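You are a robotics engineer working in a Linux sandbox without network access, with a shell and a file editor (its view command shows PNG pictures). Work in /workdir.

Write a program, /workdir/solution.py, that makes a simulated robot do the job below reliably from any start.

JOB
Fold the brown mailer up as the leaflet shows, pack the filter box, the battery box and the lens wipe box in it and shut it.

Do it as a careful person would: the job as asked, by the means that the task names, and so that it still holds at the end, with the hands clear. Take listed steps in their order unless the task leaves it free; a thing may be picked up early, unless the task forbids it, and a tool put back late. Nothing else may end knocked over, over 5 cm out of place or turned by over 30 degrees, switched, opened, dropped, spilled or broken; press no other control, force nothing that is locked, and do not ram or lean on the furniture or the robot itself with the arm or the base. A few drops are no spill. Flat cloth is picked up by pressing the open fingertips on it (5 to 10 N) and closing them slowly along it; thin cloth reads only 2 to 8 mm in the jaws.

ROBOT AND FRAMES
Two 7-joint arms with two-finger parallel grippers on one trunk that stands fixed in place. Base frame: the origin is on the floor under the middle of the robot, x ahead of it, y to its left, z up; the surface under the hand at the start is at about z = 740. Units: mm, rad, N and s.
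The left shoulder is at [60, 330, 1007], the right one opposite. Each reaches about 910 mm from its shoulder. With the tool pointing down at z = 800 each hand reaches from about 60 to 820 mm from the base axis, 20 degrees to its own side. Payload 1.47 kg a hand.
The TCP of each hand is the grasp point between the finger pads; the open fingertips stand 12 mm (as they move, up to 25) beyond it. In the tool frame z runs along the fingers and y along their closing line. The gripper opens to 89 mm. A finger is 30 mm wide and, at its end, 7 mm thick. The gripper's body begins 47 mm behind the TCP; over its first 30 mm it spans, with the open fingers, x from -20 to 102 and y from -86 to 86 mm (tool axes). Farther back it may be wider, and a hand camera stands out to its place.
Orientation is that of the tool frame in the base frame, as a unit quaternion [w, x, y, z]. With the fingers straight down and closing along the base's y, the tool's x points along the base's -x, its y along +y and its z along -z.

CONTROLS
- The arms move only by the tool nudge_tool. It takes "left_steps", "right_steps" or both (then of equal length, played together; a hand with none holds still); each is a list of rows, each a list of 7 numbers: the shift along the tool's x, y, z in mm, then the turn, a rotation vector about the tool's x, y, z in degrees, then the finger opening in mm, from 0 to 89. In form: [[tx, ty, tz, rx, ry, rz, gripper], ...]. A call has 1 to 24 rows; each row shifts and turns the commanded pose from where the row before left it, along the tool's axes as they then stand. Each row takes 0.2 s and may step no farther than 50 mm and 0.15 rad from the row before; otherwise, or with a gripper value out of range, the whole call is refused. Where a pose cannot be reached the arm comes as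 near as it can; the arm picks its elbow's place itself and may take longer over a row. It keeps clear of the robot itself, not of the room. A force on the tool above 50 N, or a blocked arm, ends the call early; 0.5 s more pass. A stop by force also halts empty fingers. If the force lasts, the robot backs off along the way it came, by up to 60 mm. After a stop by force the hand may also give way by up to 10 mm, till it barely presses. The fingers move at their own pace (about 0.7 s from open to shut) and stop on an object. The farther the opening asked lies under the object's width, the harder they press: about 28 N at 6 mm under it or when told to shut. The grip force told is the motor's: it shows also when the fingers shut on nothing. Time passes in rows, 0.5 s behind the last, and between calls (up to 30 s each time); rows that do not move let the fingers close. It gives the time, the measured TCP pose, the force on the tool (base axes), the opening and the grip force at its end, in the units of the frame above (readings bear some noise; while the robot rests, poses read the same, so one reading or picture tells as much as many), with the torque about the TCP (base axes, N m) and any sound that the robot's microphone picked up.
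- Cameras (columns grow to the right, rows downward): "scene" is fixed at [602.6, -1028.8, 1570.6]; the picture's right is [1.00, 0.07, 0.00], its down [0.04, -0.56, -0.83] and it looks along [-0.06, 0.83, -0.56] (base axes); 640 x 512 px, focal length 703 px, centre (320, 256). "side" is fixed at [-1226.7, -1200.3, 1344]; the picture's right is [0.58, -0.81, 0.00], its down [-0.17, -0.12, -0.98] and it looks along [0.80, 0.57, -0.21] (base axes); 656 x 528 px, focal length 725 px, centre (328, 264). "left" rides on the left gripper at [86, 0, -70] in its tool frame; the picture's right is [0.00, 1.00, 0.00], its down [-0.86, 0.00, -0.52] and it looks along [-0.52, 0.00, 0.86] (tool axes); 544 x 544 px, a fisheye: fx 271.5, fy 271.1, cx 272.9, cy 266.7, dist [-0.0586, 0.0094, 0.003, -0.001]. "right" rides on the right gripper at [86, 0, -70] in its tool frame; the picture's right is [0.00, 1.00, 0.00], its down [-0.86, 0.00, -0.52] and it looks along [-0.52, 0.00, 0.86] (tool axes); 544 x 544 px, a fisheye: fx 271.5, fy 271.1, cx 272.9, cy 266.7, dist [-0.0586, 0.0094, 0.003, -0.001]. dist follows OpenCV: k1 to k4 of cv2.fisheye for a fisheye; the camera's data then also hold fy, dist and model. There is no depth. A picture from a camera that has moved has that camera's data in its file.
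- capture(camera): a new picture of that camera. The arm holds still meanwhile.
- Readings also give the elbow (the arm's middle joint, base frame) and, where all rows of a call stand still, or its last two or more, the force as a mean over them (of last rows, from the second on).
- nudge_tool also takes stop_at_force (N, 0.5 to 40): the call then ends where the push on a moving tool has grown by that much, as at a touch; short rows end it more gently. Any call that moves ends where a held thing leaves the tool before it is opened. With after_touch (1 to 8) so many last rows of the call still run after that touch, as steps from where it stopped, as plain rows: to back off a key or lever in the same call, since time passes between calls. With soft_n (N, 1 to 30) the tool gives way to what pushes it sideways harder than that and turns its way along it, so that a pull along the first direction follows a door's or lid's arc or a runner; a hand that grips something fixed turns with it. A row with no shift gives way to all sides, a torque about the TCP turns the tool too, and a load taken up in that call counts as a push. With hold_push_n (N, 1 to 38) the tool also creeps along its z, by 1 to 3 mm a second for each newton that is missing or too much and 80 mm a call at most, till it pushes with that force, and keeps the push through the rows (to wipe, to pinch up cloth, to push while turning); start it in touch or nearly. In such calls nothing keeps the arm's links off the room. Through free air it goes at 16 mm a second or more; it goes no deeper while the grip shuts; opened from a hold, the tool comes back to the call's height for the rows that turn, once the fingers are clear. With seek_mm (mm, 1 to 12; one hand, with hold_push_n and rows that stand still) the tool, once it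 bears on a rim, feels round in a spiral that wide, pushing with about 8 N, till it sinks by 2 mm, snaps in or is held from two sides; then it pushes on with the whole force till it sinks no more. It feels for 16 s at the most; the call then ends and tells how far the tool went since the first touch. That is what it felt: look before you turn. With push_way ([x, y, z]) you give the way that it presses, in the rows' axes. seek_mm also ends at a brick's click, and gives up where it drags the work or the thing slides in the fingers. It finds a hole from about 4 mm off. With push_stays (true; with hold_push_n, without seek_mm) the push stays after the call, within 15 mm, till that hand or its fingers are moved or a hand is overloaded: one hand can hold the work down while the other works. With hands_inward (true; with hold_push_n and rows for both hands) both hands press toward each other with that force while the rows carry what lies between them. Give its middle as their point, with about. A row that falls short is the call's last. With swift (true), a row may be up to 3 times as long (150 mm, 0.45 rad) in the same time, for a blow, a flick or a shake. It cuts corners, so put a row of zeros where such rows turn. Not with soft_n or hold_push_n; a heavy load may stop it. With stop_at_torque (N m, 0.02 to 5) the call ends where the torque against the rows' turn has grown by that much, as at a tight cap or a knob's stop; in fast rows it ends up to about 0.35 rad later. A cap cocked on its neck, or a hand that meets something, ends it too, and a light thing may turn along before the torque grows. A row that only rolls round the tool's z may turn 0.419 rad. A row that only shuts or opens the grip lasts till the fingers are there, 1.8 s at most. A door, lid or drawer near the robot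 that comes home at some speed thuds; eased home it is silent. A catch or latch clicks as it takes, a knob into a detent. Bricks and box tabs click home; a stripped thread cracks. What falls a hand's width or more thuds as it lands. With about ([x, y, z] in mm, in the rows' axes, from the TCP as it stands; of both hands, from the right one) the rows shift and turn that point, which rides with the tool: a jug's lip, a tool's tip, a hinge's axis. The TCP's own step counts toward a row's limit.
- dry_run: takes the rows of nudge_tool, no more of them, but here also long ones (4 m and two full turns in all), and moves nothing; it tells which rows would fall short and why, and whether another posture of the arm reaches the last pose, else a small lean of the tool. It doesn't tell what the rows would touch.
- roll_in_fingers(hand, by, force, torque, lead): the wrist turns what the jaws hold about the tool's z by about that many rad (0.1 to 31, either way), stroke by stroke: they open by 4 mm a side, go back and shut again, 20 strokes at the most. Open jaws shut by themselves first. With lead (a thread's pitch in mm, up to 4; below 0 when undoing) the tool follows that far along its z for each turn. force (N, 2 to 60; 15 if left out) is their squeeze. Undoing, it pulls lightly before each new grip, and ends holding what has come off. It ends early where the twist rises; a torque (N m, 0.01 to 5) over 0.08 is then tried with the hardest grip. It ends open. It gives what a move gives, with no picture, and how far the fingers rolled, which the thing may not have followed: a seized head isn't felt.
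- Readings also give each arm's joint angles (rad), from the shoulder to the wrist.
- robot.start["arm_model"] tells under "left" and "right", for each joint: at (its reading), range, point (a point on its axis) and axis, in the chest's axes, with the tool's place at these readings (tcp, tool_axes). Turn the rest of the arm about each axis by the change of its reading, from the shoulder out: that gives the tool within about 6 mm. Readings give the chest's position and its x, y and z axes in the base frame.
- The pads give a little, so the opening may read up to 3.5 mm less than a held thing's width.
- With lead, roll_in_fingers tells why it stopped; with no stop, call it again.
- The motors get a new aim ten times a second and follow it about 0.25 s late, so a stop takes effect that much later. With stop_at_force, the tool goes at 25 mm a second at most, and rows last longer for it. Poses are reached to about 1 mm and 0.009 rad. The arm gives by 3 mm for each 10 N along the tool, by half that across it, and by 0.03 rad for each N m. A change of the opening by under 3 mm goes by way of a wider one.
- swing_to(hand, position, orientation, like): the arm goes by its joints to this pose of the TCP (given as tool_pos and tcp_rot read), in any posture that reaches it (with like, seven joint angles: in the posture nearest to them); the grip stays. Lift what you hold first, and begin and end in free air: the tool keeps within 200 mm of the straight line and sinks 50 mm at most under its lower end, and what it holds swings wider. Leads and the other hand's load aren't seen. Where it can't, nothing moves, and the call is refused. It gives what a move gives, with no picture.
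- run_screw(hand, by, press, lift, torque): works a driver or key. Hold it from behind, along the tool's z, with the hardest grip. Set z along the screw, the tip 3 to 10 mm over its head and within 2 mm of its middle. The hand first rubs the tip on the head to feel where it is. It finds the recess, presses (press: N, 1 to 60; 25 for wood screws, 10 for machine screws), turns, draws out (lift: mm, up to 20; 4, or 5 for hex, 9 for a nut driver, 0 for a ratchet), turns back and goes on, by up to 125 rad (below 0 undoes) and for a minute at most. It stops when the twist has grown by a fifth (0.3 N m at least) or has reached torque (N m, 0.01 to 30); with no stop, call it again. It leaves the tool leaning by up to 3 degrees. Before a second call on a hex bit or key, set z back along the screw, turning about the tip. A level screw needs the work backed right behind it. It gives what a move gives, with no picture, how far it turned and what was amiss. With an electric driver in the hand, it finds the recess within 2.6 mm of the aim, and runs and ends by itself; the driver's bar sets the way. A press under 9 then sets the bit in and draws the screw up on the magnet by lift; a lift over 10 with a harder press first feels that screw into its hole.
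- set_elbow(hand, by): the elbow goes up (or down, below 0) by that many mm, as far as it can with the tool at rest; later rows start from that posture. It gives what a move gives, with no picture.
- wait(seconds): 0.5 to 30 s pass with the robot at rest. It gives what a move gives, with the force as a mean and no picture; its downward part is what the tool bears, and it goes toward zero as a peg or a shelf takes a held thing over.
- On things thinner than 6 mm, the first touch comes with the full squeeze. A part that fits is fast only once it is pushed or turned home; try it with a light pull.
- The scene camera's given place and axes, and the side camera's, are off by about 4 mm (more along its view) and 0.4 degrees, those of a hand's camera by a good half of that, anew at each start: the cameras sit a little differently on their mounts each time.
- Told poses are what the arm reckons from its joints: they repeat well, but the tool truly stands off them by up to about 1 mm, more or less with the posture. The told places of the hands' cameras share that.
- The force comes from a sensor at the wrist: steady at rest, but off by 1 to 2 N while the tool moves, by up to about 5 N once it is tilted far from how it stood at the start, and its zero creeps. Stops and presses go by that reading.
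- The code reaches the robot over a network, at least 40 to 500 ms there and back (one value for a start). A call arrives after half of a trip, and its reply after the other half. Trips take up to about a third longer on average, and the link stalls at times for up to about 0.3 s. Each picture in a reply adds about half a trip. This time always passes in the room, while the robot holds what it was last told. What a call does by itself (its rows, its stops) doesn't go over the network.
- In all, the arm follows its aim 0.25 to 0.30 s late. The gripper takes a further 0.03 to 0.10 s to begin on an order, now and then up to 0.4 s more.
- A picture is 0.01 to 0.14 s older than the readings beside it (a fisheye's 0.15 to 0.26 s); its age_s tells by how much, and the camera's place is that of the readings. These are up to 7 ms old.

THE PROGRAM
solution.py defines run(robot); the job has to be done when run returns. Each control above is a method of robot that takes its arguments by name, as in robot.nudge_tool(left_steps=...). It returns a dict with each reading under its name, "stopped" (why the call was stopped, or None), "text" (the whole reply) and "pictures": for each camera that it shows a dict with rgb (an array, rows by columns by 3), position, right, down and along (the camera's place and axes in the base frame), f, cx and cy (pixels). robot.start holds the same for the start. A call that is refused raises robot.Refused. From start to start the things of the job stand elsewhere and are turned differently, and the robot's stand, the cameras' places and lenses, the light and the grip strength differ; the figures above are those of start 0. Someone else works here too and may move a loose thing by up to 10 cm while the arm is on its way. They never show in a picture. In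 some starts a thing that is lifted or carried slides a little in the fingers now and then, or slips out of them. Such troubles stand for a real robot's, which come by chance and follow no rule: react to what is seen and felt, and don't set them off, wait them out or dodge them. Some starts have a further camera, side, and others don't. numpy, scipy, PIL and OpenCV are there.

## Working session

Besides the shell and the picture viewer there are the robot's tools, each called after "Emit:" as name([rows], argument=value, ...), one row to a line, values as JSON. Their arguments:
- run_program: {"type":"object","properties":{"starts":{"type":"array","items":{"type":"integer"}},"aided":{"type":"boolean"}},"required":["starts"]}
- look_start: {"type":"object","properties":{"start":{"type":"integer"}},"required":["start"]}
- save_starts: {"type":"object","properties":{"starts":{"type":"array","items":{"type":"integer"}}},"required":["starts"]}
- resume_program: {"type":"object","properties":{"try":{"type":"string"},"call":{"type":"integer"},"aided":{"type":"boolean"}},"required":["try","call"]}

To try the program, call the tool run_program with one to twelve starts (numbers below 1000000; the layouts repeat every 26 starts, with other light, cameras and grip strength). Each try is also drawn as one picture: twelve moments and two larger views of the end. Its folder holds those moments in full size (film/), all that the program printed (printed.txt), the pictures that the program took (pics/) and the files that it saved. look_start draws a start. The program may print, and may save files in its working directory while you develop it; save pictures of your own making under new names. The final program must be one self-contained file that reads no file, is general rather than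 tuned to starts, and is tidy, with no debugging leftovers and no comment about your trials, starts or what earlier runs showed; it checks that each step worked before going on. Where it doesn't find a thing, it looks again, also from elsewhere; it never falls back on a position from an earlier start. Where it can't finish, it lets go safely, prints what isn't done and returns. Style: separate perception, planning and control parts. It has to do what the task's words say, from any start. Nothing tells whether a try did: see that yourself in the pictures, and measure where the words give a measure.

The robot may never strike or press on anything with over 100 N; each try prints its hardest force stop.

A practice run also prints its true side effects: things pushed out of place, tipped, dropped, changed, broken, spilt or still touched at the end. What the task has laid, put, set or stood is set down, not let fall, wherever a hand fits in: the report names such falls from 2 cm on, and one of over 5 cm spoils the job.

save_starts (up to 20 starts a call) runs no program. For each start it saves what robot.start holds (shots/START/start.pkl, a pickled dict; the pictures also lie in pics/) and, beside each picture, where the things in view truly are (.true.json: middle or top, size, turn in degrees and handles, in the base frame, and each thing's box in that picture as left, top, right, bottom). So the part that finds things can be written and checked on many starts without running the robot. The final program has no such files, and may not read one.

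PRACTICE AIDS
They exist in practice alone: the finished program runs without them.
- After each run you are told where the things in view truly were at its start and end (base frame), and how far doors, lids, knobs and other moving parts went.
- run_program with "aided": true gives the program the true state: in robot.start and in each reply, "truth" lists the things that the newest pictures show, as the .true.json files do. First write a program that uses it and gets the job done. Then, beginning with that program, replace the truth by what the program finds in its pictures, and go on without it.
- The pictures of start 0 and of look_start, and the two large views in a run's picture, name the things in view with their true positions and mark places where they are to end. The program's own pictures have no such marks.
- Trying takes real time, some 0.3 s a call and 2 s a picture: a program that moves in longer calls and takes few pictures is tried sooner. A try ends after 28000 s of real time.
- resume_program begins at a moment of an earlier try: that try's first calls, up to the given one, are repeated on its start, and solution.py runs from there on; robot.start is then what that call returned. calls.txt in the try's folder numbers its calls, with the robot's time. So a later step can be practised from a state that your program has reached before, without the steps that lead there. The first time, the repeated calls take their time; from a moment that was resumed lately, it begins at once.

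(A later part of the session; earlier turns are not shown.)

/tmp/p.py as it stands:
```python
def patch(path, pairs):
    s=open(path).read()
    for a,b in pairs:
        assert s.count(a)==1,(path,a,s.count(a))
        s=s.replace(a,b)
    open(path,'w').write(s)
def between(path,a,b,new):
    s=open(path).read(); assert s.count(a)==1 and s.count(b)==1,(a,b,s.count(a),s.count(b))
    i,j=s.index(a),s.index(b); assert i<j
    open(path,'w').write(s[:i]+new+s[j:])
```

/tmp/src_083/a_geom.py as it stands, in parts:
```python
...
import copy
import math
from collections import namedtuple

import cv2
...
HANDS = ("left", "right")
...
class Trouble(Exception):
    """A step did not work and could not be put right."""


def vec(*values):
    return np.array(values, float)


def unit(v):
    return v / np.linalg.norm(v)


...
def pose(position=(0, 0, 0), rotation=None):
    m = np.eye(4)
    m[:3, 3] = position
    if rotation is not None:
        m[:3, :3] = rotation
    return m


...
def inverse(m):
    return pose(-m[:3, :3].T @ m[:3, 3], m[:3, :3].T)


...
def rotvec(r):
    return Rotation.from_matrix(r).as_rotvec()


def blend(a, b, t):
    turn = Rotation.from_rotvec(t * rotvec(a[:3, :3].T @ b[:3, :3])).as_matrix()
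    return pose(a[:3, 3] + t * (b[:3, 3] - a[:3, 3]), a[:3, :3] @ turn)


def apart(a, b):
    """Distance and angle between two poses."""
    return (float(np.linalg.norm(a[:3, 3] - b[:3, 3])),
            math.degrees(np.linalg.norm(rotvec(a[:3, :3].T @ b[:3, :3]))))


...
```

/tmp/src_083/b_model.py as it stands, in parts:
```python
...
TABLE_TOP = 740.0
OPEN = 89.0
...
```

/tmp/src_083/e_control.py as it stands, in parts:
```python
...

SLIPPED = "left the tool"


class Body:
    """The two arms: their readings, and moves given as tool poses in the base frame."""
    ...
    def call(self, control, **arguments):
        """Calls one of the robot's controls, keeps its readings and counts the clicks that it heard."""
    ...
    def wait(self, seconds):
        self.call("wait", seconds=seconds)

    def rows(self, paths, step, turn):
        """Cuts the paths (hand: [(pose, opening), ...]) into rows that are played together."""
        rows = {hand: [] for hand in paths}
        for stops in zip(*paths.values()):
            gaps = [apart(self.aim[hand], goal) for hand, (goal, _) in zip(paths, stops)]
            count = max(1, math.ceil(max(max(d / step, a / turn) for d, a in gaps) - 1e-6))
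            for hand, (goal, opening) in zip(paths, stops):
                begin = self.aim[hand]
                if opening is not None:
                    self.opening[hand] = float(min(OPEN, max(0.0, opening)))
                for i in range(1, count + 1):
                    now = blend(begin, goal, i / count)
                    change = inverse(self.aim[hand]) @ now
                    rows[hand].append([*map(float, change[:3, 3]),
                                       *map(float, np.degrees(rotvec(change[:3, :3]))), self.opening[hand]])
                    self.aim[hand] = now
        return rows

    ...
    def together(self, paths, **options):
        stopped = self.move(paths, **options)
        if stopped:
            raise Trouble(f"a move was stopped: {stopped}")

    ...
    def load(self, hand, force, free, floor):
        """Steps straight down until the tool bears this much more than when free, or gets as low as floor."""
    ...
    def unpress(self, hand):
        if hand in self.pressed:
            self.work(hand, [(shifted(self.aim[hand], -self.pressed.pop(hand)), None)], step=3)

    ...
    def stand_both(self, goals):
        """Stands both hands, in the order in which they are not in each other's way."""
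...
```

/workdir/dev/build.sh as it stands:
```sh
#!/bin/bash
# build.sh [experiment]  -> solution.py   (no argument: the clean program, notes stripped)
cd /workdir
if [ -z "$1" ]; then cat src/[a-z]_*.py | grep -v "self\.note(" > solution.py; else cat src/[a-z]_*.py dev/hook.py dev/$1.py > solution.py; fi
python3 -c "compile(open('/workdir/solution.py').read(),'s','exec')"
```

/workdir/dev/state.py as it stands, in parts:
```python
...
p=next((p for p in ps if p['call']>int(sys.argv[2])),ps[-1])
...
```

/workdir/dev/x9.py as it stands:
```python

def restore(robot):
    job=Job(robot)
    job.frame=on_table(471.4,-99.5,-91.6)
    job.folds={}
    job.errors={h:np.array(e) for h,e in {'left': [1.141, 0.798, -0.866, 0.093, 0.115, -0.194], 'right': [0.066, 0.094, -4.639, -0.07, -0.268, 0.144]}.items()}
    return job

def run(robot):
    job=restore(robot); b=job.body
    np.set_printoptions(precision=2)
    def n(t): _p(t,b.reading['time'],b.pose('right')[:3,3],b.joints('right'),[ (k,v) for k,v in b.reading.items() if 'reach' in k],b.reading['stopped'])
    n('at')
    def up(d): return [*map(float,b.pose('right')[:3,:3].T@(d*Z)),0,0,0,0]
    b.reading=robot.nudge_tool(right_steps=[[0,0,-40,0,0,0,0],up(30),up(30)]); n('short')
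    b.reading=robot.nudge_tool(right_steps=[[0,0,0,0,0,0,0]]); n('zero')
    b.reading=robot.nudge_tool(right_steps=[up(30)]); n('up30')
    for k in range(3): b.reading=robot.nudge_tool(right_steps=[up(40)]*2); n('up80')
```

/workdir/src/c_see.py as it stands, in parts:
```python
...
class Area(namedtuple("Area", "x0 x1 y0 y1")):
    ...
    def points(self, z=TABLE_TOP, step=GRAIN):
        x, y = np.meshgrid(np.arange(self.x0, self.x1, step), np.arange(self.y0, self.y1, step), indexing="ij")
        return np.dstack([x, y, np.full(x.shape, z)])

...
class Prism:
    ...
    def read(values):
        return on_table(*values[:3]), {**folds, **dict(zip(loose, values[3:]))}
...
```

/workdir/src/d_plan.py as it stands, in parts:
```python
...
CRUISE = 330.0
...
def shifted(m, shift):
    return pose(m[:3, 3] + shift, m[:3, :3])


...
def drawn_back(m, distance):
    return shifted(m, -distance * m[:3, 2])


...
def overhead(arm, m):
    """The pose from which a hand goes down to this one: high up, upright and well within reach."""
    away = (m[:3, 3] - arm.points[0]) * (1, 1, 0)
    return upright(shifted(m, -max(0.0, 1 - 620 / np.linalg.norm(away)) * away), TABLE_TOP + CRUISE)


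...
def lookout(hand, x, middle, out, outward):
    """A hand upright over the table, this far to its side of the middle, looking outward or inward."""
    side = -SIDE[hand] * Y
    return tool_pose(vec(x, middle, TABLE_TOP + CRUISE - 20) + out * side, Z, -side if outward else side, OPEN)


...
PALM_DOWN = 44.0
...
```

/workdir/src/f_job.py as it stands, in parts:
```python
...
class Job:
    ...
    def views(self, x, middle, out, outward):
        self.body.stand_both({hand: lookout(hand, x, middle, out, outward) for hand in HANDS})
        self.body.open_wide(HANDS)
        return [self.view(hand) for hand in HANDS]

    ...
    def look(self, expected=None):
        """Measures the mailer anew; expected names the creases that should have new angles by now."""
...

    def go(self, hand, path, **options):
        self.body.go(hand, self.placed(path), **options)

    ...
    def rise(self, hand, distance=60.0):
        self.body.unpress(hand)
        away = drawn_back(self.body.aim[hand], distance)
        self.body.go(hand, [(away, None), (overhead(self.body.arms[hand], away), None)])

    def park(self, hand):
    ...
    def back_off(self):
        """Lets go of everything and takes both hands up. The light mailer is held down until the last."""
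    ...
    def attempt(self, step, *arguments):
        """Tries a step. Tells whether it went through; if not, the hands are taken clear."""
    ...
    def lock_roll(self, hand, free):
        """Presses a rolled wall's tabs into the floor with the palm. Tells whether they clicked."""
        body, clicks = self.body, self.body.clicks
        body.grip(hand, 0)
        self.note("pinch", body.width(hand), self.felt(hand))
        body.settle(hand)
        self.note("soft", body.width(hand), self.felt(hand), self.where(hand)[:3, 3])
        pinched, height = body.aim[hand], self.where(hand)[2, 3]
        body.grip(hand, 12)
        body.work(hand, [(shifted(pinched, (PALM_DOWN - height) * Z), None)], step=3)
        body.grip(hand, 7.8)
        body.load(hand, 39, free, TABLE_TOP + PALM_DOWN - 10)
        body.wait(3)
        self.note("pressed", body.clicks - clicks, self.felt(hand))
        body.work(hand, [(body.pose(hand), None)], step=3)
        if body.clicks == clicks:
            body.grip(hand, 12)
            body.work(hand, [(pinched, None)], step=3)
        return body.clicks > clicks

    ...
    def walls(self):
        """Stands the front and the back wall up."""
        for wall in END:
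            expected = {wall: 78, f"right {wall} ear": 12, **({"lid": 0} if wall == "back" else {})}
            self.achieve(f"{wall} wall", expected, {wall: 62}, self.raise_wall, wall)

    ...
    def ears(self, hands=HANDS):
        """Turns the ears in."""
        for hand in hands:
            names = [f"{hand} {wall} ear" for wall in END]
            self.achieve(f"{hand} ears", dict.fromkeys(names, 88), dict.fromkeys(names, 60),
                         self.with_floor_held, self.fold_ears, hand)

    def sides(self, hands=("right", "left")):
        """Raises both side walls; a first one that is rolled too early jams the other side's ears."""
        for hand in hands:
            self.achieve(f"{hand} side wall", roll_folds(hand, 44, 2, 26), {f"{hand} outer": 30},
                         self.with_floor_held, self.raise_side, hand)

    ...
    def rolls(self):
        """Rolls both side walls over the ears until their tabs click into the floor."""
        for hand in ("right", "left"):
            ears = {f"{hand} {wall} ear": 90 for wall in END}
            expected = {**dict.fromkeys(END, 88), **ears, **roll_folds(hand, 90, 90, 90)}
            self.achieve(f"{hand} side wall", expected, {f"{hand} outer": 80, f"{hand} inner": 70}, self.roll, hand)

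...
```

```bash
cd /workdir && python3 - <<'E'
exec(open('/tmp/p.py').read())
patch('src/a_geom.py',[('import math\n','import math\nimport re\n'),
('''    """A step did not work and could not be put right."""
''','''    """A step did not work and could not be put right."""


class OutOfReach(Trouble):
    """An arm could not follow its path."""
''')])
patch('src/e_control.py',[('SLIPPED = "left the tool"\n','SLIPPED = "left the tool"\nFELL_SHORT = "out of reach"\n')])
between('src/e_control.py','    def rows(self, paths','    def go(self, hand','''    def cut(self, paths, step, turn):
        """The paths (hand: [(pose, opening), ...]) in equally many stops, each a row's step from the one before."""
        fine, last = {hand: [] for hand in paths}, dict(self.aim)
        for stops in zip(*paths.values()):
            gaps = [apart(last[hand], goal) for hand, (goal, _) in zip(paths, stops)]
            count = max(1, math.ceil(max(max(d / step, a / turn) for d, a in gaps) - 1e-6))
            for hand, (goal, opening) in zip(paths, stops):
                fine[hand] += [(blend(last[hand], goal, i / count), opening) for i in range(1, count + 1)]
                last[hand] = goal
        return fine

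    def row(self, hand, goal, opening):
        """The row that takes a hand on to this pose and opening."""
        change, self.aim[hand] = inverse(self.aim[hand]) @ goal, goal
        if opening is not None:
            self.opening[hand] = float(min(OPEN, max(0.0, opening)))
        return [*map(float, change[:3, 3]), *map(float, np.degrees(rotvec(change[:3, :3]))), self.opening[hand]]

    def short_row(self):
        """The number of the row at which the last call ended because an arm fell short of it, or 0."""
        told = " ".join(str(value) for key, value in self.reading.items() if FELL_SHORT in key)
        return min(map(int, re.findall(r"row (\\d+)", told)), default=0)

    def move(self, paths, step=40.0, turn=8.0, **options):
        """Plays the paths together. Returns why the move was stopped, or None. A near miss of a stop will do."""
        paths = self.cut(paths, step, turn)
        count = len(next(iter(paths.values())))
        size = math.ceil(count / math.ceil(count / 24))
        for first in range(0, count, size):
            rows = {hand + "_steps": [self.row(hand, *stop) for stop in path[first:first + size]]
                    for hand, path in paths.items()}
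            self.call("nudge_tool", **rows, **options)
            if self.reading["stopped"] or self.short_row() or "hold_push_n" in options:
                self.aim.update({hand: self.pose(hand) for hand in paths})
            if self.reading["stopped"]:
                return self.reading["stopped"]
            if self.short_row():
                done = first + self.short_row()
                for hand, path in paths.items():
                    distance, angle = apart(self.aim[hand], path[done - 1][0])
                    if distance > 12 or angle > 8:
                        raise OutOfReach(f"the {hand} arm could not follow its path")
                rest = {hand: path[done:] for hand, path in paths.items()}
                return self.move(rest, step, turn, **options) if done < count else None
        return None

''')
patch('src/f_job.py',[('''        self.body.stand_both({hand: lookout(hand, x, middle, out, outward) for hand in HANDS})
''','''        stations = {hand: lookout(hand, x, middle, out, outward) for hand in HANDS}
        if not self.attempt(self.body.stand_both, stations):
            self.body.stand_both(stations)
'''),
('''        self.body.unpress(hand)
        away = drawn_back(self.body.aim[hand], distance)
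        self.body.go(hand, [(away, None), (overhead(self.body.arms[hand], away), None)])
''','''        """Draws a hand back and takes it up; where its arm cannot follow that way, straight up."""
        body = self.body
        body.unpress(hand)
        away = drawn_back(body.aim[hand], distance)
        try:
            body.go(hand, [(away, None), (overhead(body.arms[hand], away), None)])
        except OutOfReach:
            with contextlib.suppress(OutOfReach):
                body.go(hand, [(shifted(body.aim[hand], (TABLE_TOP + CRUISE - body.aim[hand][2, 3]) * Z), None)])
'''),
('''        body.load(hand, 39, free, TABLE_TOP + PALM_DOWN - 10)
        body.wait(3)
''','''        for force in (39, 43):
            body.load(hand, force, free, TABLE_TOP + PALM_DOWN - 10)
            body.wait(2)
''')])
E
python3 dev/state.py 087_start159 76 > dev/x9.py && sed -i 's/^    job.frame=.*/    job.frame=on_table(471.4,-99.5,-91.6)/' dev/x9.py && cat >> dev/x9.py <<'E'
def run(robot):
    job=restore(robot); b=job.body
    b.pressed['left']=24*(0.27*unit((b.arms['left'].points[0]-b.aim['left'][:3,3])*(1,1,0))-0.5*Z)
    job.back_off(); job.note('off',b.pose('right')[:3,3],b.pose('left')[:3,3])
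    job.look({'front':78,'right front ear':12})
    job.walls(); job.ears(); job.sides(); job.rolls()
E
dev/build.sh x9
```

```text
(no output)
```

Emit:
resume_program(try="087_start159", call=93, aided=true)

```text
start 159: the program ran to its end; ended at 936 s after 261 calls; force stops 0; side effects: none; picture: runs/090_start159/film.png
truly, at the start (base frame, mm): brown mailer middle [553.0, -239.0, 741.0], turned -105.0 degrees; filter box middle [466.0, 208.0, 748.0], turned -120.0 degrees; brown mailer inside top [557.0, -240.0, 743.0], turned -105.0 degrees; battery box middle [433.0, -475.0, 751.0], turned -110.0 degrees; lens wipe box middle [619.0, -503.0, 749.0], turned 74.0 degrees; brown mailer left front ear middle [496.0, -97.0, 741.0], turned to -0.0 degrees (shut 90.0, open 0.0); brown mailer left inner wall middle [605.0, -47.0, 741.0], turned to 0.0 degrees (shut 90.0, open 0.0); brown mailer left wall top middle [596.0, -80.0, 741.0], turned to 0.0 degrees (shut 90.0, open 0.0); brown mailer left outer wall middle [587.0, -113.0, 741.0], turned to 0.0 degrees (shut 90.0, open 0.0); brown mailer front wall middle [464.0, -215.0, 741.0], turned to 0.0 degrees (shut 90.0, open 0.0); brown mailer right front ear middle [433.0, -333.0, 741.0], turned to -0.0 degrees (shut 90.0, open 0.0); brown mailer left back ear middle [674.0, -145.0, 741.0], turned to 0.0 degrees (shut 90.0, open 0.0); brown mailer right outer wall middle [520.0, -365.0, 741.0], turned to 0.0 degrees (shut 90.0, open 0.0); brown mailer right wall top middle [511.0, -398.0, 741.0], turned to 0.0 degrees (shut 90.0, open 0.0); brown mailer right inner wall middle [502.0, -431.0, 741.0], turned to 0.0 degrees (shut 90.0, open 0.0); brown mailer back wall middle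 [643.0, -263.0, 741.0], turned to -0.0 degrees (shut 90.0, open 0.0)
truly, at the end (base frame, mm): brown mailer middle [470.0, -102.0, 741.0], turned -90.0 degrees; filter box middle [464.0, 275.0, 748.0], turned -140.0 degrees; brown mailer inside top [474.0, -102.0, 743.0], turned -90.0 degrees; battery box middle [432.0, -530.0, 751.0], turned -130.0 degrees; lens wipe box middle [619.0, -503.0, 749.0], turned 74.0 degrees; brown mailer tuck flap middle [536.0, -103.0, 952.0], turned to 0.0 degrees (shut 90.0, open 0.0); brown mailer right lid wing middle [534.0, -213.0, 865.0], turned to -1.3 degrees (shut 90.0, open 0.0); brown mailer left lid wing middle [534.0, 8.0, 865.0], turned to 0.1 degrees (shut 90.0, open 0.0); brown mailer right wall top middle [469.0, -197.0, 804.0], turned to 92.8 degrees (shut 90.0, open 0.0); brown mailer left wall top middle [470.0, -7.0, 804.0], turned to 91.2 degrees (shut 90.0, open 0.0); brown mailer lid middle [534.0, -103.0, 864.0], turned to -0.7 degrees (shut 90.0, open 0.0); brown mailer right front ear middle [434.0, -197.0, 773.0], turned to 89.5 degrees (shut 90.0, open 0.0); brown mailer right outer wall middle [469.0, -201.0, 773.0], turned to 89.6 degrees (shut 90.0, open 0.0); brown mailer left outer wall middle [470.0, -4.0, 773.0], turned to 89.6 degrees (shut 90.0, open 0.0); brown mailer right inner wall middle [469.0, -194.0, 773.0], turned to 86.6 degrees (shut 90.0, open 0.0); brown mailer left inner wall middle [470.0, -11.0, 773.0], turned to 88.1 degrees (shut 90.0, open 0.0)
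truly, parts that move: brown mailer left front ear turns from 90 (shut) to 0 (open) degrees: -0 at the start, -2 to 156.7 on the way, 89.5 at the end; brown mailer left inner wall turns from 90 (shut) to 0 (open) degrees: 0 at the start, 0 to 140.4 on the way, 88.1 at the end; brown mailer left wall top turns from 90 (shut) to 0 (open) degrees: 0 at the start, -2.6 to 92.7 on the way, 91.2 at the end; brown mailer left outer wall turns from 90 (shut) to 0 (open) degrees: 0 at the start, 0 to 90.5 on the way, 89.6 at the end; brown mailer front wall turns from 90 (shut) to 0 (open) degrees: 0 at the start, -0.2 to 136 on the way, 88 at the end; brown mailer right front ear turns from 90 (shut) to 0 (open) degrees: -0 at the start, -0.5 to 157.7 on the way, 89.5 at the end; brown mailer left back ear turns from 90 (shut) to 0 (open) degrees: 0 at the start, -2.6 to 152.8 on the way, 89.5 at the end; brown mailer right outer wall turns from 90 (shut) to 0 (open) degrees: 0 at the start, -0.1 to 90.5 on the way, 89.6 at the end
```

```bash
cd /workdir && grep -v "enter\|touched\|held \[" runs/090_start159/log.txt | cut -c1-190
```

```text
   >> right hand out of reach, approached as far as the arm can: row 1 (row 1: the arm would meet the robot's body; short by 35.0 mm and 0.0 rad)
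   !! TROUBLE the right arm could not follow its path
248.4 #3 off [ 361.2 -221.3 1069.8] [ 386.6  -74.3 1054.3] | bat=432,-530,751_y-130 fil=464,275,748_y-140 len=619,-503,749_y74 ~=471,-99,742_y-92
   !! TROUBLE swing_to was refused: it found no way there; nothing moved
260.4 #10 look |
      seen [470.4 -98.  -91.7] f=-1 Rfe=-0
288.3 #21 lift 1.5 [12.5 -2.1  5. ] [-2.5 -2.4 24. ] |
289.3 #22 lift 1.5 [ 8.4 -0.9  4.6] [-2.4 -2.2 24. ] |
294.1 #23 lifting [ 4.4 -1.7  9.1] | Rfe=70
303.4 #26 grasp ear 2.9 [ 0.7  0.2 -0.2] | Rfe=60
328.7 #32 peak [ 1.7 -2.2  7.1] | Lfe=-2 b=1 f=136 ~=472,-100,742_y-92_t1
348.3 #40 look | Lfe=-1 Rfe=12 Rout=0 f=80 ~=471,-100,742_y-91
      seen [470.2 -98.5 -91.3] f=80 Rfe=13
375.8 #51 lift 1.1 [ 8.1 -2.7  3. ] [-2.3 -3.3 24.2] | ~=471,-100,742_y-91
380.6 #52 lifting [ 4.2 -5.2  8.9] | Rbe=70
389.7 #55 grasp ear 3.2 [ 2.4 -1.6  0.6] | Rbe=60
415.0 #61 peak [0.7 0.8 6.5] | Lbe=-3 Rbe=-1 b=136 f=79 ~=469,-100,742_y-91_t1
436.4 #69 look | Lbe=-1 Rbe=13 ~=470,-102,741_y-90
      seen [ 469.2 -100.5  -90.3] f=79 Rfe=13 b=77 Rbe=13 lid=0
470.4 #78 ear [-0.3  0.2  0.3] | Lfe=157 f=74
491.6 #84 ear [-0.2 -0.6  0.3] | Lbe=153 b=71
518.2 #94 look | Lbe=89
      seen [ 469.6 -100.4  -90.3] f=74 Rfe=12 b=71 Rbe=12 lid=-0 Lfe=88 Lbe=89
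550.8 #103 ear [0.3 1.  1.4] | Rfe=158 f=71
571.9 #109 ear [ 0.9 -0.6  0.9] | Rbe=155 b=70
597.3 #119 look | Rbe=90
      seen [ 469.9 -100.7  -90.3] f=71 Rfe=89 b=70 Rbe=89 lid=-0 Lfe=89 Lbe=89
630.0 #130 lift 1.4 [ 8.6 -1.2  1.7] [-2.8 -1.8 24.8] |
635.1 #131 lifting [1.4 0.3 0.1] | Rin=59 Rout=5 Rtop=10
644.3 #134 grasp side wall 2.9 [-2.5  1.1  0.2] | Lbe=88 Rin=57 Rout=8
651.4 #136 peak [ 1.   0.  -6.8] | Lout=1 Rin=9 Rout=84 Rtop=-3 ~=471,-102,743_y-90_t1
672.8 #146 look | Rin=27 Rout=44 Rtop=1 ~=470,-102,741_y-91
      seen [ 470.  -101.2  -90.4] f=71 Rfe=89 b=70 Rbe=90 lid=-0 Lfe=90 Lbe=90 Rout=43 Rtop=4 Rin=26
704.8 #157 lift 1.1 [-4.6  0.1  3. ] [ 0.8 -0.8 23.2] |
705.8 #158 lift 1.1 [-7.5 -0.9  3.7] [ 1.1 -0.8 23.5] |
706.8 #159 lift 1.1 [-8.2 -1.2  4.2] [ 1.2 -0.8 23.4] |
711.8 #160 lifting [-1.6 -0.4  0.7] | Lin=54 Lout=7 Ltop=11 ~=470,-103,741_y-91
721.2 #163 grasp side wall 3.2 [ 4.3  1.6 -0.9] | Lin=56 ~=470,-102,741_y-91
728.4 #165 peak [-0.7 -0.1 -6.2] | Lin=11 Lout=82 Ltop=-3 ~=470,-102,741_y-90
749.6 #175 look | Lin=27 Ltop=1
      seen [ 470.  -100.7  -90.3] f=71 Rfe=89 b=69 Rbe=90 lid=0 Lfe=91 Lbe=90 Rout=43 Rtop=3 Rin=26 Lout=43 Ltop=4 Lin=24
768.2 #179 square 26.3 [ 0.4 -0.6  4.2] | Lbe=89 Lfe=92 b=85 f=92
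789.2 #186 over [2.1 0.1 3.4] | Lbe=89 Lfe=91 Lout=42 Rin=118 Rout=90 Rtop=10 Rw=-3 ~=470,-101,741_y-90
790.8 #187 eased [0.8 0.  3.7] | Lbe=88 Lfe=90 Rin=119 Rw=-1
   >> stopped in row 2 (right hand): the held thing left the tool; the commanded pose is now the measured one
   >> stopped in row 2 (right hand): the held thing left the tool; the commanded pose is now the measured one
803.4 #196 pinch 9.4 [2.  0.9 3.5] | Rfe=90 Rin=123 Rout=91 Rtop=57
806.2 #197 soft 9.4 [ 0.  -1.   1.4] [95.5 -0.3 53.7] | Rin=121 Rout=90 Rtop=59
811.9 #201 load 10.1 [-1.9 -0.9  4.8] 43.3 | Lbe=87 Lfe=89 Rtop=58 ~=470,-102,741_y-90
813.5 #202 load 9.4 [-1.8  1.2 12. ] 42.4 | Rin=120 Rtop=60
814.9 #203 load 9.7 [ 0.9  1.1 17.6] 41.2 | Rin=113 Rtop=67
   >> heard: click, click
816.5 #204 load 9.7 [-3.3  1.3 23.9] 39.2 | Rin=99 Rtop=81
817.9 #205 load 10.1 [-2.8  1.1 29.6] 38.3 | Rin=94 Rtop=87
819.3 #206 load 10.1 [-0.3  0.9 36.7] 37.8 | Rin=90 Rtop=91
820.3 #207 load 10.1 [-0.7  1.4 39.4] 37.5 | Rin=89 Rtop=92
824.0 #209 load 10.1 [-0.6  1.4 41.6] 37.1 | Rin=87 Rtop=94
826.8 #210 pressed 2 [ 0.6 -0.4 44.8] | Rin=86
842.7 #220 look | Rtop=93 lid=-1
      seen [ 470.1 -101.   -89.8] f=88 Rfe=90 b=89 Rbe=90 lid=-0 Lfe=91 Lbe=92 Rout=90 Rtop=90 Rin=90 Lout=41 Ltop=6 Lin=22
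875.2 #230 over [0.9 0.3 1.4] | Lbe=89 Lfe=90 Lin=118 Lout=88 Ltop=11 Rin=87
875.2 #230 eased [ 0.1  1.  23.2] |
884.7 #237 pinch 9.4 [5.1 1.4 0.2] | Lbe=90 Lin=122 Lout=91 Ltop=57
887.4 #238 soft 9.4 [-1.5 -1.5  0.1] [-93.4  -1.2  53. ] | Lin=121 Lout=90 Ltop=59
892.9 #242 load 9.4 [-2.7  1.9  4.2] 43.3 | Lin=120
894.2 #243 load 9.4 [-2.8  2.5  9.6] 42.5 | Lin=119 Ltop=60
895.7 #244 load 9.4 [-3.1  2.7 14.8] 42.0 | Lin=118 Ltop=61
897.2 #245 load 9.7 [-0.4  1.2 19.2] 40.2 | Lin=103 Ltop=77
   >> heard: click, click
898.6 #246 load 9.7 [-2.4  3.8 25.9] 39.6 | Lin=100 Ltop=80
900.0 #247 load 9.7 [-2.5  3.9 31.3] 38.7 | Lin=94 Ltop=86
901.4 #248 load 9.7 [-3.2  3.  38.7] 38.2 | Lin=92 Ltop=88
905.3 #250 load 9.7 [-2.   3.2 42. ] 37.8 | Lin=90 Ltop=90
908.1 #251 pressed 2 [-3.4 -2.  44.1] | Lin=88 Ltop=93
935.2 #261 look | Ltop=91
      seen [ 469.5 -101.2  -90.2] f=88 Rfe=90 b=89 Rbe=90 lid=0 Lfe=90 Lbe=90 Rout=90 Rtop=92 Rin=90 Lout=89 Ltop=89 Lin=90
```

```bash
cd /workdir && sed -i 's/for force in (39, 43):/for force in (38, 42):/' src/f_job.py
dev/build.sh x0
```

```text
(no output)
```

Emit:
run_program(starts=[177,178,179,180,181,185,186,193,187,188,189,190], aided=true)

```text
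start 177: the program ran to its end; ended at 1237 s after 496 calls; force stops 0; side effects: none; picture: runs/091_start177/film.png
truly, at the start (base frame, mm): brown mailer middle [411.0, 175.0, 741.0], turned -131.0 degrees; filter box middle [457.0, 471.0, 748.0], turned -65.0 degrees; brown mailer inside top [414.0, 172.0, 743.0], turned -131.0 degrees; battery box middle [601.0, -195.0, 751.0], turned -2.0 degrees; lens wipe box middle [341.0, -225.0, 749.0], turned -31.0 degrees; brown mailer right lid wing middle [480.0, -29.0, 741.0], turned to 0.0 degrees (shut 90.0, open 0.0); brown mailer right back ear middle [401.0, 22.0, 741.0], turned to 0.0 degrees (shut 90.0, open 0.0); brown mailer lid middle [551.0, 55.0, 741.0], turned to -0.0 degrees (shut 90.0, open 0.0); brown mailer tuck flap middle [618.0, -2.0, 741.0], turned to -0.0 degrees (shut 90.0, open 0.0); brown mailer left front ear middle [421.0, 328.0, 741.0], turned to -0.0 degrees (shut 90.0, open 0.0); brown mailer left outer wall middle [495.0, 274.0, 741.0], turned to 0.0 degrees (shut 90.0, open 0.0); brown mailer left wall top middle [518.0, 300.0, 741.0], turned to 0.0 degrees (shut 90.0, open 0.0); brown mailer back wall middle [482.0, 115.0, 741.0], turned to -0.0 degrees (shut 90.0, open 0.0); brown mailer front wall middle [340.0, 235.0, 741.0], turned to 0.0 degrees (shut 90.0, open 0.0); brown mailer left inner wall middle [540.0, 327.0, 741.0], turned to 0.0 degrees (shut 90.0, open 0.0); brown mailer right outer wall middle [327.0, 76.0, 741.0], turned to 0.0 degrees (shut 90.0, open 0.0)
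truly, at the end (base frame, mm): brown mailer middle [496.0, -29.0, 741.0], turned -84.0 degrees; filter box middle [480.0, -26.0, 751.0], turned 6.0 degrees; brown mailer inside top [500.0, -28.0, 743.0], turned -84.0 degrees; battery box middle [504.0, 32.0, 754.0], turned 96.0 degrees; lens wipe box middle [520.0, -77.0, 752.0], turned 97.0 degrees; brown mailer left wall top middle [487.0, 66.0, 805.0], turned to 88.1 degrees (shut 90.0, open 0.0); brown mailer right wall top middle [506.0, -123.0, 805.0], turned to 87.5 degrees (shut 90.0, open 0.0); brown mailer left front ear middle [453.0, 62.0, 772.0], turned to 89.5 degrees (shut 90.0, open 0.0); brown mailer left lid wing middle [488.0, 59.0, 780.0], turned to 87.9 degrees (shut 90.0, open 0.0); brown mailer right front ear middle [472.0, -127.0, 772.0], turned to 89.5 degrees (shut 90.0, open 0.0); brown mailer lid middle [497.0, -29.0, 803.0], turned to 90.7 degrees (shut 90.0, open 0.0); brown mailer left outer wall middle [486.0, 69.0, 773.0], turned to 89.6 degrees (shut 90.0, open 0.0); brown mailer left inner wall middle [487.0, 63.0, 774.0], turned to 92.3 degrees (shut 90.0, open 0.0); brown mailer right lid wing middle [506.0, -116.0, 780.0], turned to 88.0 degrees (shut 90.0, open 0.0); brown mailer right inner wall middle [506.0, -120.0, 774.0], turned to 92.8 degrees (shut 90.0, open 0.0); brown mailer right outer wall middle [506.0, -127.0, 773.0], turned to 89.6 degrees (shut 90.0, open 0.0)
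truly, parts that move: brown mailer right lid wing turns from 90 (shut) to 0 (open) degrees: 0 at the start, -1.4 to 88.9 on the way, 88 at the end; brown mailer right back ear turns from 90 (shut) to 0 (open) degrees: 0 at the start, -0.9 to 155.6 on the way, 89.6 at the end; brown mailer lid turns from 90 (shut) to 0 (open) degrees: -0 at the start, -1.4 to 90.7 on the way, 90.7 at the end; brown mailer tuck flap turns from 90 (shut) to 0 (open) degrees: -0 at the start, -0.1 to 108.3 on the way, 88.9 at the end; brown mailer left front ear turns from 90 (shut) to 0 (open) degrees: -0 at the start, -2.1 to 155 on the way, 89.5 at the end; brown mailer left outer wall turns from 90 (shut) to 0 (open) degrees: 0 at the start, -0.1 to 90.5 on the way, 89.6 at the end; brown mailer left wall top turns from 90 (shut) to 0 (open) degrees: 0 at the start, -2.6 to 89.4 on the way, 88.1 at the end; brown mailer back wall turns from 90 (shut) to 0 (open) degrees: -0 at the start, -0.1 to 136.3 on the way, 90.6 at the end
Trying again: a move was stopped: stopped in row 9 (right hand): the held thing left the tool; the commanded pose is now the measured one.
The mailer is folded, packed and shut.

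start 178: the program ran to its end; ended at 1179 s after 471 calls; force stops 0; side effects: none; picture: runs/091_start178/film.png
truly, at the start (base frame, mm): brown mailer middle [568.0, -14.0, 741.0], turned -82.0 degrees; filter box middle [486.0, 288.0, 748.0], turned 83.0 degrees; brown mailer inside top [572.0, -14.0, 743.0], turned -82.0 degrees; battery box middle [477.0, -259.0, 751.0], turned -82.0 degrees; lens wipe box middle [731.0, -308.0, 749.0], turned 173.0 degrees; brown mailer left inner wall middle [539.0, 183.0, 741.0], turned to 0.0 degrees (shut 90.0, open 0.0); brown mailer left wall top middle [544.0, 149.0, 741.0], turned to 0.0 degrees (shut 90.0, open 0.0); brown mailer left outer wall middle [549.0, 114.0, 741.0], turned to 0.0 degrees (shut 90.0, open 0.0); brown mailer left back ear middle [641.0, 120.0, 741.0], turned to 0.0 degrees (shut 90.0, open 0.0); brown mailer right front ear middle [495.0, -149.0, 741.0], turned to -0.0 degrees (shut 90.0, open 0.0); brown mailer left front ear middle [459.0, 93.0, 741.0], turned to -0.0 degrees (shut 90.0, open 0.0); brown mailer left lid wing middle [735.0, 122.0, 741.0], turned to 0.0 degrees (shut 90.0, open 0.0); brown mailer right wall top middle [592.0, -177.0, 741.0], turned to 0.0 degrees (shut 90.0, open 0.0); brown mailer front wall middle [476.0, -28.0, 741.0], turned to 0.0 degrees (shut 90.0, open 0.0); brown mailer right outer wall middle [587.0, -143.0, 741.0], turned to 0.0 degrees (shut 90.0, open 0.0); brown mailer right inner wall middle [597.0, -211.0, 741.0], turned to 0.0 degrees (shut 90.0, open 0.0)
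truly, at the end (base frame, mm): brown mailer middle [513.0, -27.0, 741.0], turned -90.0 degrees; filter box middle [495.0, -23.0, 751.0], turned 90.0 degrees; brown mailer inside top [517.0, -27.0, 743.0], turned -90.0 degrees; battery box middle [536.0, 32.0, 754.0], turned -91.0 degrees; lens wipe box middle [526.0, -79.0, 752.0], turned -89.0 degrees; brown mailer right wall top middle [513.0, -122.0, 805.0], turned to 83.5 degrees (shut 90.0, open 0.0); brown mailer left wall top middle [512.0, 68.0, 805.0], turned to 88.6 degrees (shut 90.0, open 0.0); brown mailer right front ear middle [479.0, -122.0, 772.0], turned to 89.5 degrees (shut 90.0, open 0.0); brown mailer left front ear middle [478.0, 68.0, 772.0], turned to 89.5 degrees (shut 90.0, open 0.0); brown mailer right lid wing middle [513.0, -114.0, 780.0], turned to 88.8 degrees (shut 90.0, open 0.0); brown mailer left lid wing middle [513.0, 61.0, 780.0], turned to 87.9 degrees (shut 90.0, open 0.0); brown mailer lid middle [514.0, -27.0, 804.0], turned to 90.3 degrees (shut 90.0, open 0.0); brown mailer right inner wall middle [513.0, -118.0, 774.0], turned to 95.9 degrees (shut 90.0, open 0.0); brown mailer right outer wall middle [513.0, -125.0, 773.0], turned to 89.6 degrees (shut 90.0, open 0.0); brown mailer left outer wall middle [512.0, 72.0, 773.0], turned to 89.6 degrees (shut 90.0, open 0.0); brown mailer left inner wall middle [512.0, 65.0, 774.0], turned to 91.8 degrees (shut 90.0, open 0.0)
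truly, parts that move: brown mailer left inner wall turns from 90 (shut) to 0 (open) degrees: 0 at the start, 0 to 139.3 on the way, 91.8 at the end; brown mailer left wall top turns from 90 (shut) to 0 (open) degrees: 0 at the start, -2.6 to 91 on the way, 88.6 at the end; brown mailer left outer wall turns from 90 (shut) to 0 (open) degrees: 0 at the start, -0.8 to 90.5 on the way, 89.6 at the end; brown mailer left back ear turns from 90 (shut) to 0 (open) degrees: 0 at the start, -2.4 to 154.4 on the way, 89.6 at the end; brown mailer right front ear turns from 90 (shut) to 0 (open) degrees: -0 at the start, -1.1 to 156.1 on the way, 89.5 at the end; brown mailer left front ear turns from 90 (shut) to 0 (open) degrees: -0 at the start, -2.5 to 154.2 on the way, 89.5 at the end; brown mailer left lid wing turns from 90 (shut) to 0 (open) degrees: 0 at the start, -0.5 to 88.8 on the way, 87.9 at the end; brown mailer right wall top turns from 90 (shut) to 0 (open) degrees: 0 at the start, -2.5 to 86.5 on the way, 83.5 at the end
Trying again: a move was stopped: stopped in row 7 (right hand): the held thing left the tool; the commanded pose is now the measured one.
The mailer is folded, packed and shut.

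start 179: the program ran to its end; ended at 1165 s after 449 calls; force stops 0; side effects: none; picture: runs/091_start179/film.png
truly, at the start (base frame, mm): brown mailer middle [501.0, 43.0, 741.0], turned -127.0 degrees; filter box middle [488.0, 381.0, 748.0], turned -36.0 degrees; brown mailer inside top [504.0, 41.0, 743.0], turned -127.0 degrees; battery box middle [493.0, -202.0, 751.0], turned -70.0 degrees; lens wipe box middle [404.0, -224.0, 749.0], turned 161.0 degrees; brown mailer left front ear middle [503.0, 196.0, 741.0], turned to -0.0 degrees (shut 90.0, open 0.0); brown mailer right inner wall middle [380.0, -115.0, 741.0], turned to 0.0 degrees (shut 90.0, open 0.0); brown mailer right wall top middle [401.0, -88.0, 741.0], turned to 0.0 degrees (shut 90.0, open 0.0); brown mailer right back ear middle [499.0, -110.0, 741.0], turned to 0.0 degrees (shut 90.0, open 0.0); brown mailer right outer wall middle [422.0, -60.0, 741.0], turned to 0.0 degrees (shut 90.0, open 0.0); brown mailer front wall middle [428.0, 100.0, 741.0], turned to 0.0 degrees (shut 90.0, open 0.0); brown mailer left outer wall middle [580.0, 146.0, 741.0], turned to 0.0 degrees (shut 90.0, open 0.0); brown mailer right lid wing middle [581.0, -157.0, 741.0], turned to 0.0 degrees (shut 90.0, open 0.0); brown mailer left wall top middle [601.0, 174.0, 741.0], turned to 0.0 degrees (shut 90.0, open 0.0); brown mailer left inner wall middle [622.0, 201.0, 741.0], turned to 0.0 degrees (shut 90.0, open 0.0); brown mailer right front ear middle [354.0, 2.0, 741.0], turned to -0.0 degrees (shut 90.0, open 0.0)
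truly, at the end (base frame, mm): brown mailer middle [492.0, -31.0, 741.0], turned -86.0 degrees; filter box middle [473.0, -27.0, 751.0], turned -86.0 degrees; brown mailer inside top [496.0, -31.0, 743.0], turned -86.0 degrees; battery box middle [499.0, 29.0, 754.0], turned -86.0 degrees; lens wipe box middle [508.0, -81.0, 752.0], turned -85.0 degrees; brown mailer left wall top middle [485.0, 64.0, 804.0], turned to 91.5 degrees (shut 90.0, open 0.0); brown mailer right wall top middle [498.0, -126.0, 805.0], turned to 88.3 degrees (shut 90.0, open 0.0); brown mailer left front ear middle [450.0, 62.0, 772.0], turned to 89.5 degrees (shut 90.0, open 0.0); brown mailer right front ear middle [463.0, -128.0, 772.0], turned to 89.5 degrees (shut 90.0, open 0.0); brown mailer left lid wing middle [485.0, 57.0, 780.0], turned to 87.9 degrees (shut 90.0, open 0.0); brown mailer right lid wing middle [497.0, -118.0, 780.0], turned to 87.9 degrees (shut 90.0, open 0.0); brown mailer lid middle [492.0, -31.0, 803.0], turned to 89.9 degrees (shut 90.0, open 0.0); brown mailer left outer wall middle [485.0, 68.0, 773.0], turned to 89.6 degrees (shut 90.0, open 0.0); brown mailer left inner wall middle [485.0, 61.0, 773.0], turned to 88.9 degrees (shut 90.0, open 0.0); brown mailer right inner wall middle [498.0, -123.0, 774.0], turned to 92.1 degrees (shut 90.0, open 0.0); brown mailer right outer wall middle [498.0, -129.0, 773.0], turned to 89.6 degrees (shut 90.0, open 0.0)
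truly, parts that move: brown mailer left front ear turns from 90 (shut) to 0 (open) degrees: -0 at the start, -1.8 to 154.4 on the way, 89.5 at the end; brown mailer right inner wall turns from 90 (shut) to 0 (open) degrees: 0 at the start, 0 to 140.5 on the way, 92.1 at the end; brown mailer right wall top turns from 90 (shut) to 0 (open) degrees: 0 at the start, -2.7 to 91.7 on the way, 88.3 at the end; brown mailer right back ear turns from 90 (shut) to 0 (open) degrees: 0 at the start, -0.9 to 158.1 on the way, 89.6 at the end; brown mailer right outer wall turns from 90 (shut) to 0 (open) degrees: 0 at the start, -0.4 to 90.5 on the way, 89.6 at the end; brown mailer front wall turns from 90 (shut) to 0 (open) degrees: 0 at the start, 0 to 135.7 on the way, 88.5 at the end; brown mailer left outer wall turns from 90 (shut) to 0 (open) degrees: 0 at the start, -0.1 to 90.5 on the way, 89.6 at the end; brown mailer right lid wing turns from 90 (shut) to 0 (open) degrees: 0 at the start, -1.4 to 88.8 on the way, 87.9 at the end
The mailer is folded, packed and shut.

start 180: the program ran to its end; ended at 1142 s after 466 calls; force stops 0; side effects: none; picture: runs/091_start180/film.png
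truly, at the start (base frame, mm): brown mailer middle [528.0, 122.0, 741.0], turned -101.0 degrees; filter box middle [428.0, 377.0, 748.0], turned -148.0 degrees; brown mailer inside top [532.0, 122.0, 743.0], turned -101.0 degrees; battery box middle [534.0, -187.0, 751.0], turned -145.0 degrees; lens wipe box middle [751.0, -178.0, 749.0], turned 96.0 degrees; brown mailer left front ear middle [462.0, 260.0, 741.0], turned to -0.0 degrees (shut 90.0, open 0.0); brown mailer front wall middle [437.0, 140.0, 741.0], turned to 0.0 degrees (shut 90.0, open 0.0); brown mailer right inner wall middle [489.0, -73.0, 741.0], turned to 0.0 degrees (shut 90.0, open 0.0); brown mailer right wall top middle [496.0, -39.0, 741.0], turned to 0.0 degrees (shut 90.0, open 0.0); brown mailer left outer wall middle [553.0, 250.0, 741.0], turned to 0.0 degrees (shut 90.0, open 0.0); brown mailer right outer wall middle [503.0, -5.0, 741.0], turned to 0.0 degrees (shut 90.0, open 0.0); brown mailer left wall top middle [560.0, 284.0, 741.0], turned to 0.0 degrees (shut 90.0, open 0.0); brown mailer right front ear middle [414.0, 20.0, 741.0], turned to -0.0 degrees (shut 90.0, open 0.0); brown mailer left inner wall middle [567.0, 318.0, 741.0], turned to 0.0 degrees (shut 90.0, open 0.0); brown mailer right back ear middle [594.0, -15.0, 741.0], turned to 0.0 degrees (shut 90.0, open 0.0); brown mailer left back ear middle [642.0, 225.0, 741.0], turned to 0.0 degrees (shut 90.0, open 0.0)
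truly, at the end (base frame, mm): brown mailer middle [478.0, -26.0, 741.0], turned -85.0 degrees; filter box middle [451.0, -23.0, 751.0], turned 94.0 degrees; brown mailer inside top [482.0, -25.0, 743.0], turned -85.0 degrees; brown mailer left wall top middle [470.0, 69.0, 805.0], turned to 87.9 degrees (shut 90.0, open 0.0); brown mailer right wall top middle [486.0, -120.0, 805.0], turned to 85.8 degrees (shut 90.0, open 0.0); brown mailer left front ear middle [436.0, 66.0, 772.0], turned to 89.6 degrees (shut 90.0, open 0.0); brown mailer left lid wing middle [471.0, 62.0, 781.0], turned to 87.9 degrees (shut 90.0, open 0.0); brown mailer right front ear middle [452.0, -123.0, 772.0], turned to 89.6 degrees (shut 90.0, open 0.0); brown mailer lid middle [479.0, -25.0, 805.0], turned to 89.7 degrees (shut 90.0, open 0.0); brown mailer right lid wing middle [486.0, -113.0, 781.0], turned to 88.4 degrees (shut 90.0, open 0.0); brown mailer left outer wall middle [470.0, 73.0, 773.0], turned to 89.6 degrees (shut 90.0, open 0.0); brown mailer left inner wall middle [470.0, 66.0, 774.0], turned to 92.5 degrees (shut 90.0, open 0.0); brown mailer right inner wall middle [486.0, -117.0, 774.0], turned to 94.1 degrees (shut 90.0, open 0.0); brown mailer right outer wall middle [486.0, -124.0, 773.0], turned to 89.6 degrees (shut 90.0, open 0.0); brown mailer tuck flap middle [420.0, -30.0, 777.0], turned to 90.0 degrees (shut 90.0, open 0.0); brown mailer front wall middle [417.0, -31.0, 773.0], turned to 90.3 degrees (shut 90.0, open 0.0)
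truly, parts that move: brown mailer left front ear turns from 90 (shut) to 0 (open) degrees: -0 at the start, -2.5 to 155.9 on the way, 89.6 at the end; brown mailer front wall turns from 90 (shut) to 0 (open) degrees: 0 at the start, 0 to 136.3 on the way, 90.3 at the end; brown mailer right inner wall turns from 90 (shut) to 0 (open) degrees: 0 at the start, 0 to 139.6 on the way, 94.1 at the end; brown mailer right wall top turns from 90 (shut) to 0 (open) degrees: 0 at the start, -2.8 to 90.3 on the way, 85.8 at the end; brown mailer left outer wall turns from 90 (shut) to 0 (open) degrees: 0 at the start, -0.7 to 90.5 on the way, 89.6 at the end; brown mailer right outer wall turns from 90 (shut) to 0 (open) degrees: 0 at the start, -0.1 to 90.5 on the way, 89.6 at the end; brown mailer left wall top turns from 90 (shut) to 0 (open) degrees: 0 at the start, -2.8 to 90.7 on the way, 87.9 at the end; brown mailer right front ear turns from 90 (shut) to 0 (open) degrees: -0 at the start, -0.8 to 155.5 on the way, 89.6 at the end
Trying again: a move was stopped: stopped in row 10 (right hand): the held thing left the tool; the commanded pose is now the measured one.
The mailer is folded, packed and shut.

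start 181: the program ran to its end; ended at 1136 s after 465 calls; force stops 0; side effects: none; picture: runs/091_start181/film.png
truly, at the start (base frame, mm): brown mailer middle [516.0, 67.0, 741.0], turned -93.0 degrees; filter box middle [427.0, 417.0, 748.0], turned 165.0 degrees; brown mailer inside top [520.0, 67.0, 743.0], turned -93.0 degrees; battery box middle [381.0, -202.0, 751.0], turned -41.0 degrees; lens wipe box middle [605.0, -268.0, 749.0], turned -57.0 degrees; brown mailer left front ear middle [431.0, 194.0, 741.0], turned to -0.0 degrees (shut 90.0, open 0.0); brown mailer left outer wall middle [523.0, 197.0, 741.0], turned to 0.0 degrees (shut 90.0, open 0.0); brown mailer left wall top middle [525.0, 232.0, 741.0], turned to 0.0 degrees (shut 90.0, open 0.0); brown mailer left inner wall middle [526.0, 266.0, 741.0], turned to 0.0 degrees (shut 90.0, open 0.0); brown mailer front wall middle [423.0, 72.0, 741.0], turned to 0.0 degrees (shut 90.0, open 0.0); brown mailer right inner wall middle [506.0, -132.0, 741.0], turned to 0.0 degrees (shut 90.0, open 0.0); brown mailer right wall top middle [508.0, -97.0, 741.0], turned to 0.0 degrees (shut 90.0, open 0.0); brown mailer right front ear middle [418.0, -50.0, 741.0], turned to -0.0 degrees (shut 90.0, open 0.0); brown mailer left back ear middle [614.0, 185.0, 741.0], turned to 0.0 degrees (shut 90.0, open 0.0); brown mailer right outer wall middle [509.0, -62.0, 741.0], turned to 0.0 degrees (shut 90.0, open 0.0); brown mailer back wall middle [609.0, 63.0, 741.0], turned to -0.0 degrees (shut 90.0, open 0.0)
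truly, at the end (base frame, mm): brown mailer middle [500.0, -26.0, 741.0], turned -85.0 degrees; filter box middle [474.0, -23.0, 751.0], turned 5.0 degrees; brown mailer inside top [504.0, -26.0, 743.0], turned -85.0 degrees; battery box middle [512.0, 33.0, 754.0], turned -85.0 degrees; brown mailer left wall top middle [492.0, 69.0, 804.0], turned to 90.6 degrees (shut 90.0, open 0.0); brown mailer right wall top middle [507.0, -121.0, 805.0], turned to 88.2 degrees (shut 90.0, open 0.0); brown mailer left front ear middle [458.0, 66.0, 772.0], turned to 89.5 degrees (shut 90.0, open 0.0); brown mailer left lid wing middle [492.0, 61.0, 781.0], turned to 87.9 degrees (shut 90.0, open 0.0); brown mailer right front ear middle [473.0, -124.0, 772.0], turned to 89.5 degrees (shut 90.0, open 0.0); brown mailer right lid wing middle [507.0, -114.0, 781.0], turned to 87.9 degrees (shut 90.0, open 0.0); brown mailer lid middle [500.0, -26.0, 804.0], turned to 89.5 degrees (shut 90.0, open 0.0); brown mailer left outer wall middle [492.0, 72.0, 773.0], turned to 89.6 degrees (shut 90.0, open 0.0); brown mailer left inner wall middle [492.0, 65.0, 773.0], turned to 89.8 degrees (shut 90.0, open 0.0); brown mailer right inner wall middle [507.0, -118.0, 774.0], turned to 92.2 degrees (shut 90.0, open 0.0); brown mailer right outer wall middle [508.0, -125.0, 773.0], turned to 89.6 degrees (shut 90.0, open 0.0); brown mailer tuck flap middle [441.0, -31.0, 776.0], turned to 90.1 degrees (shut 90.0, open 0.0)
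truly, parts that move: brown mailer left front ear turns from 90 (shut) to 0 (open) degrees: -0 at the start, -2 to 157.1 on the way, 89.5 at the end; brown mailer left outer wall turns from 90 (shut) to 0 (open) degrees: 0 at the start, 0 to 90.5 on the way, 89.6 at the end; brown mailer left wall top turns from 90 (shut) to 0 (open) degrees: 0 at the start, -2.6 to 93 on the way, 90.6 at the end; brown mailer left inner wall turns from 90 (shut) to 0 (open) degrees: 0 at the start, 0 to 141 on the way, 89.8 at the end; brown mailer front wall turns from 90 (shut) to 0 (open) degrees: 0 at the start, 0 to 135.9 on the way, 89.6 at the end; brown mailer right inner wall turns from 90 (shut) to 0 (open) degrees: 0 at the start, 0 to 140 on the way, 92.2 at the end; brown mailer right wall top turns from 90 (shut) to 0 (open) degrees: 0 at the start, -2.6 to 91.9 on the way, 88.2 at the end; brown mailer right front ear turns from 90 (shut) to 0 (open) degrees: -0 at the start, -0.5 to 157.6 on the way, 89.5 at the end
The mailer is folded, packed and shut.

start 185: the program ran to its end; ended at 1187 s after 444 calls; force stops 0; side effects: none; picture: runs/091_start185/film.png
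truly, at the start (base frame, mm): brown mailer middle [553.0, -239.0, 741.0], turned -105.0 degrees; filter box middle [466.0, 208.0, 748.0], turned -120.0 degrees; brown mailer inside top [557.0, -240.0, 743.0], turned -105.0 degrees; battery box middle [433.0, -475.0, 751.0], turned -110.0 degrees; lens wipe box middle [619.0, -503.0, 749.0], turned 74.0 degrees; brown mailer left inner wall middle [605.0, -47.0, 741.0], turned to 0.0 degrees (shut 90.0, open 0.0); brown mailer left wall top middle [596.0, -80.0, 741.0], turned to 0.0 degrees (shut 90.0, open 0.0); brown mailer left front ear middle [496.0, -97.0, 741.0], turned to -0.0 degrees (shut 90.0, open 0.0); brown mailer left outer wall middle [587.0, -113.0, 741.0], turned to 0.0 degrees (shut 90.0, open 0.0); brown mailer right inner wall middle [502.0, -431.0, 741.0], turned to 0.0 degrees (shut 90.0, open 0.0); brown mailer right wall top middle [511.0, -398.0, 741.0], turned to 0.0 degrees (shut 90.0, open 0.0); brown mailer right front ear middle [433.0, -333.0, 741.0], turned to -0.0 degrees (shut 90.0, open 0.0); brown mailer left back ear middle [674.0, -145.0, 741.0], turned to 0.0 degrees (shut 90.0, open 0.0); brown mailer right outer wall middle [520.0, -365.0, 741.0], turned to 0.0 degrees (shut 90.0, open 0.0); brown mailer front wall middle [464.0, -215.0, 741.0], turned to 0.0 degrees (shut 90.0, open 0.0); brown mailer right back ear middle [610.0, -381.0, 741.0], turned to 0.0 degrees (shut 90.0, open 0.0)
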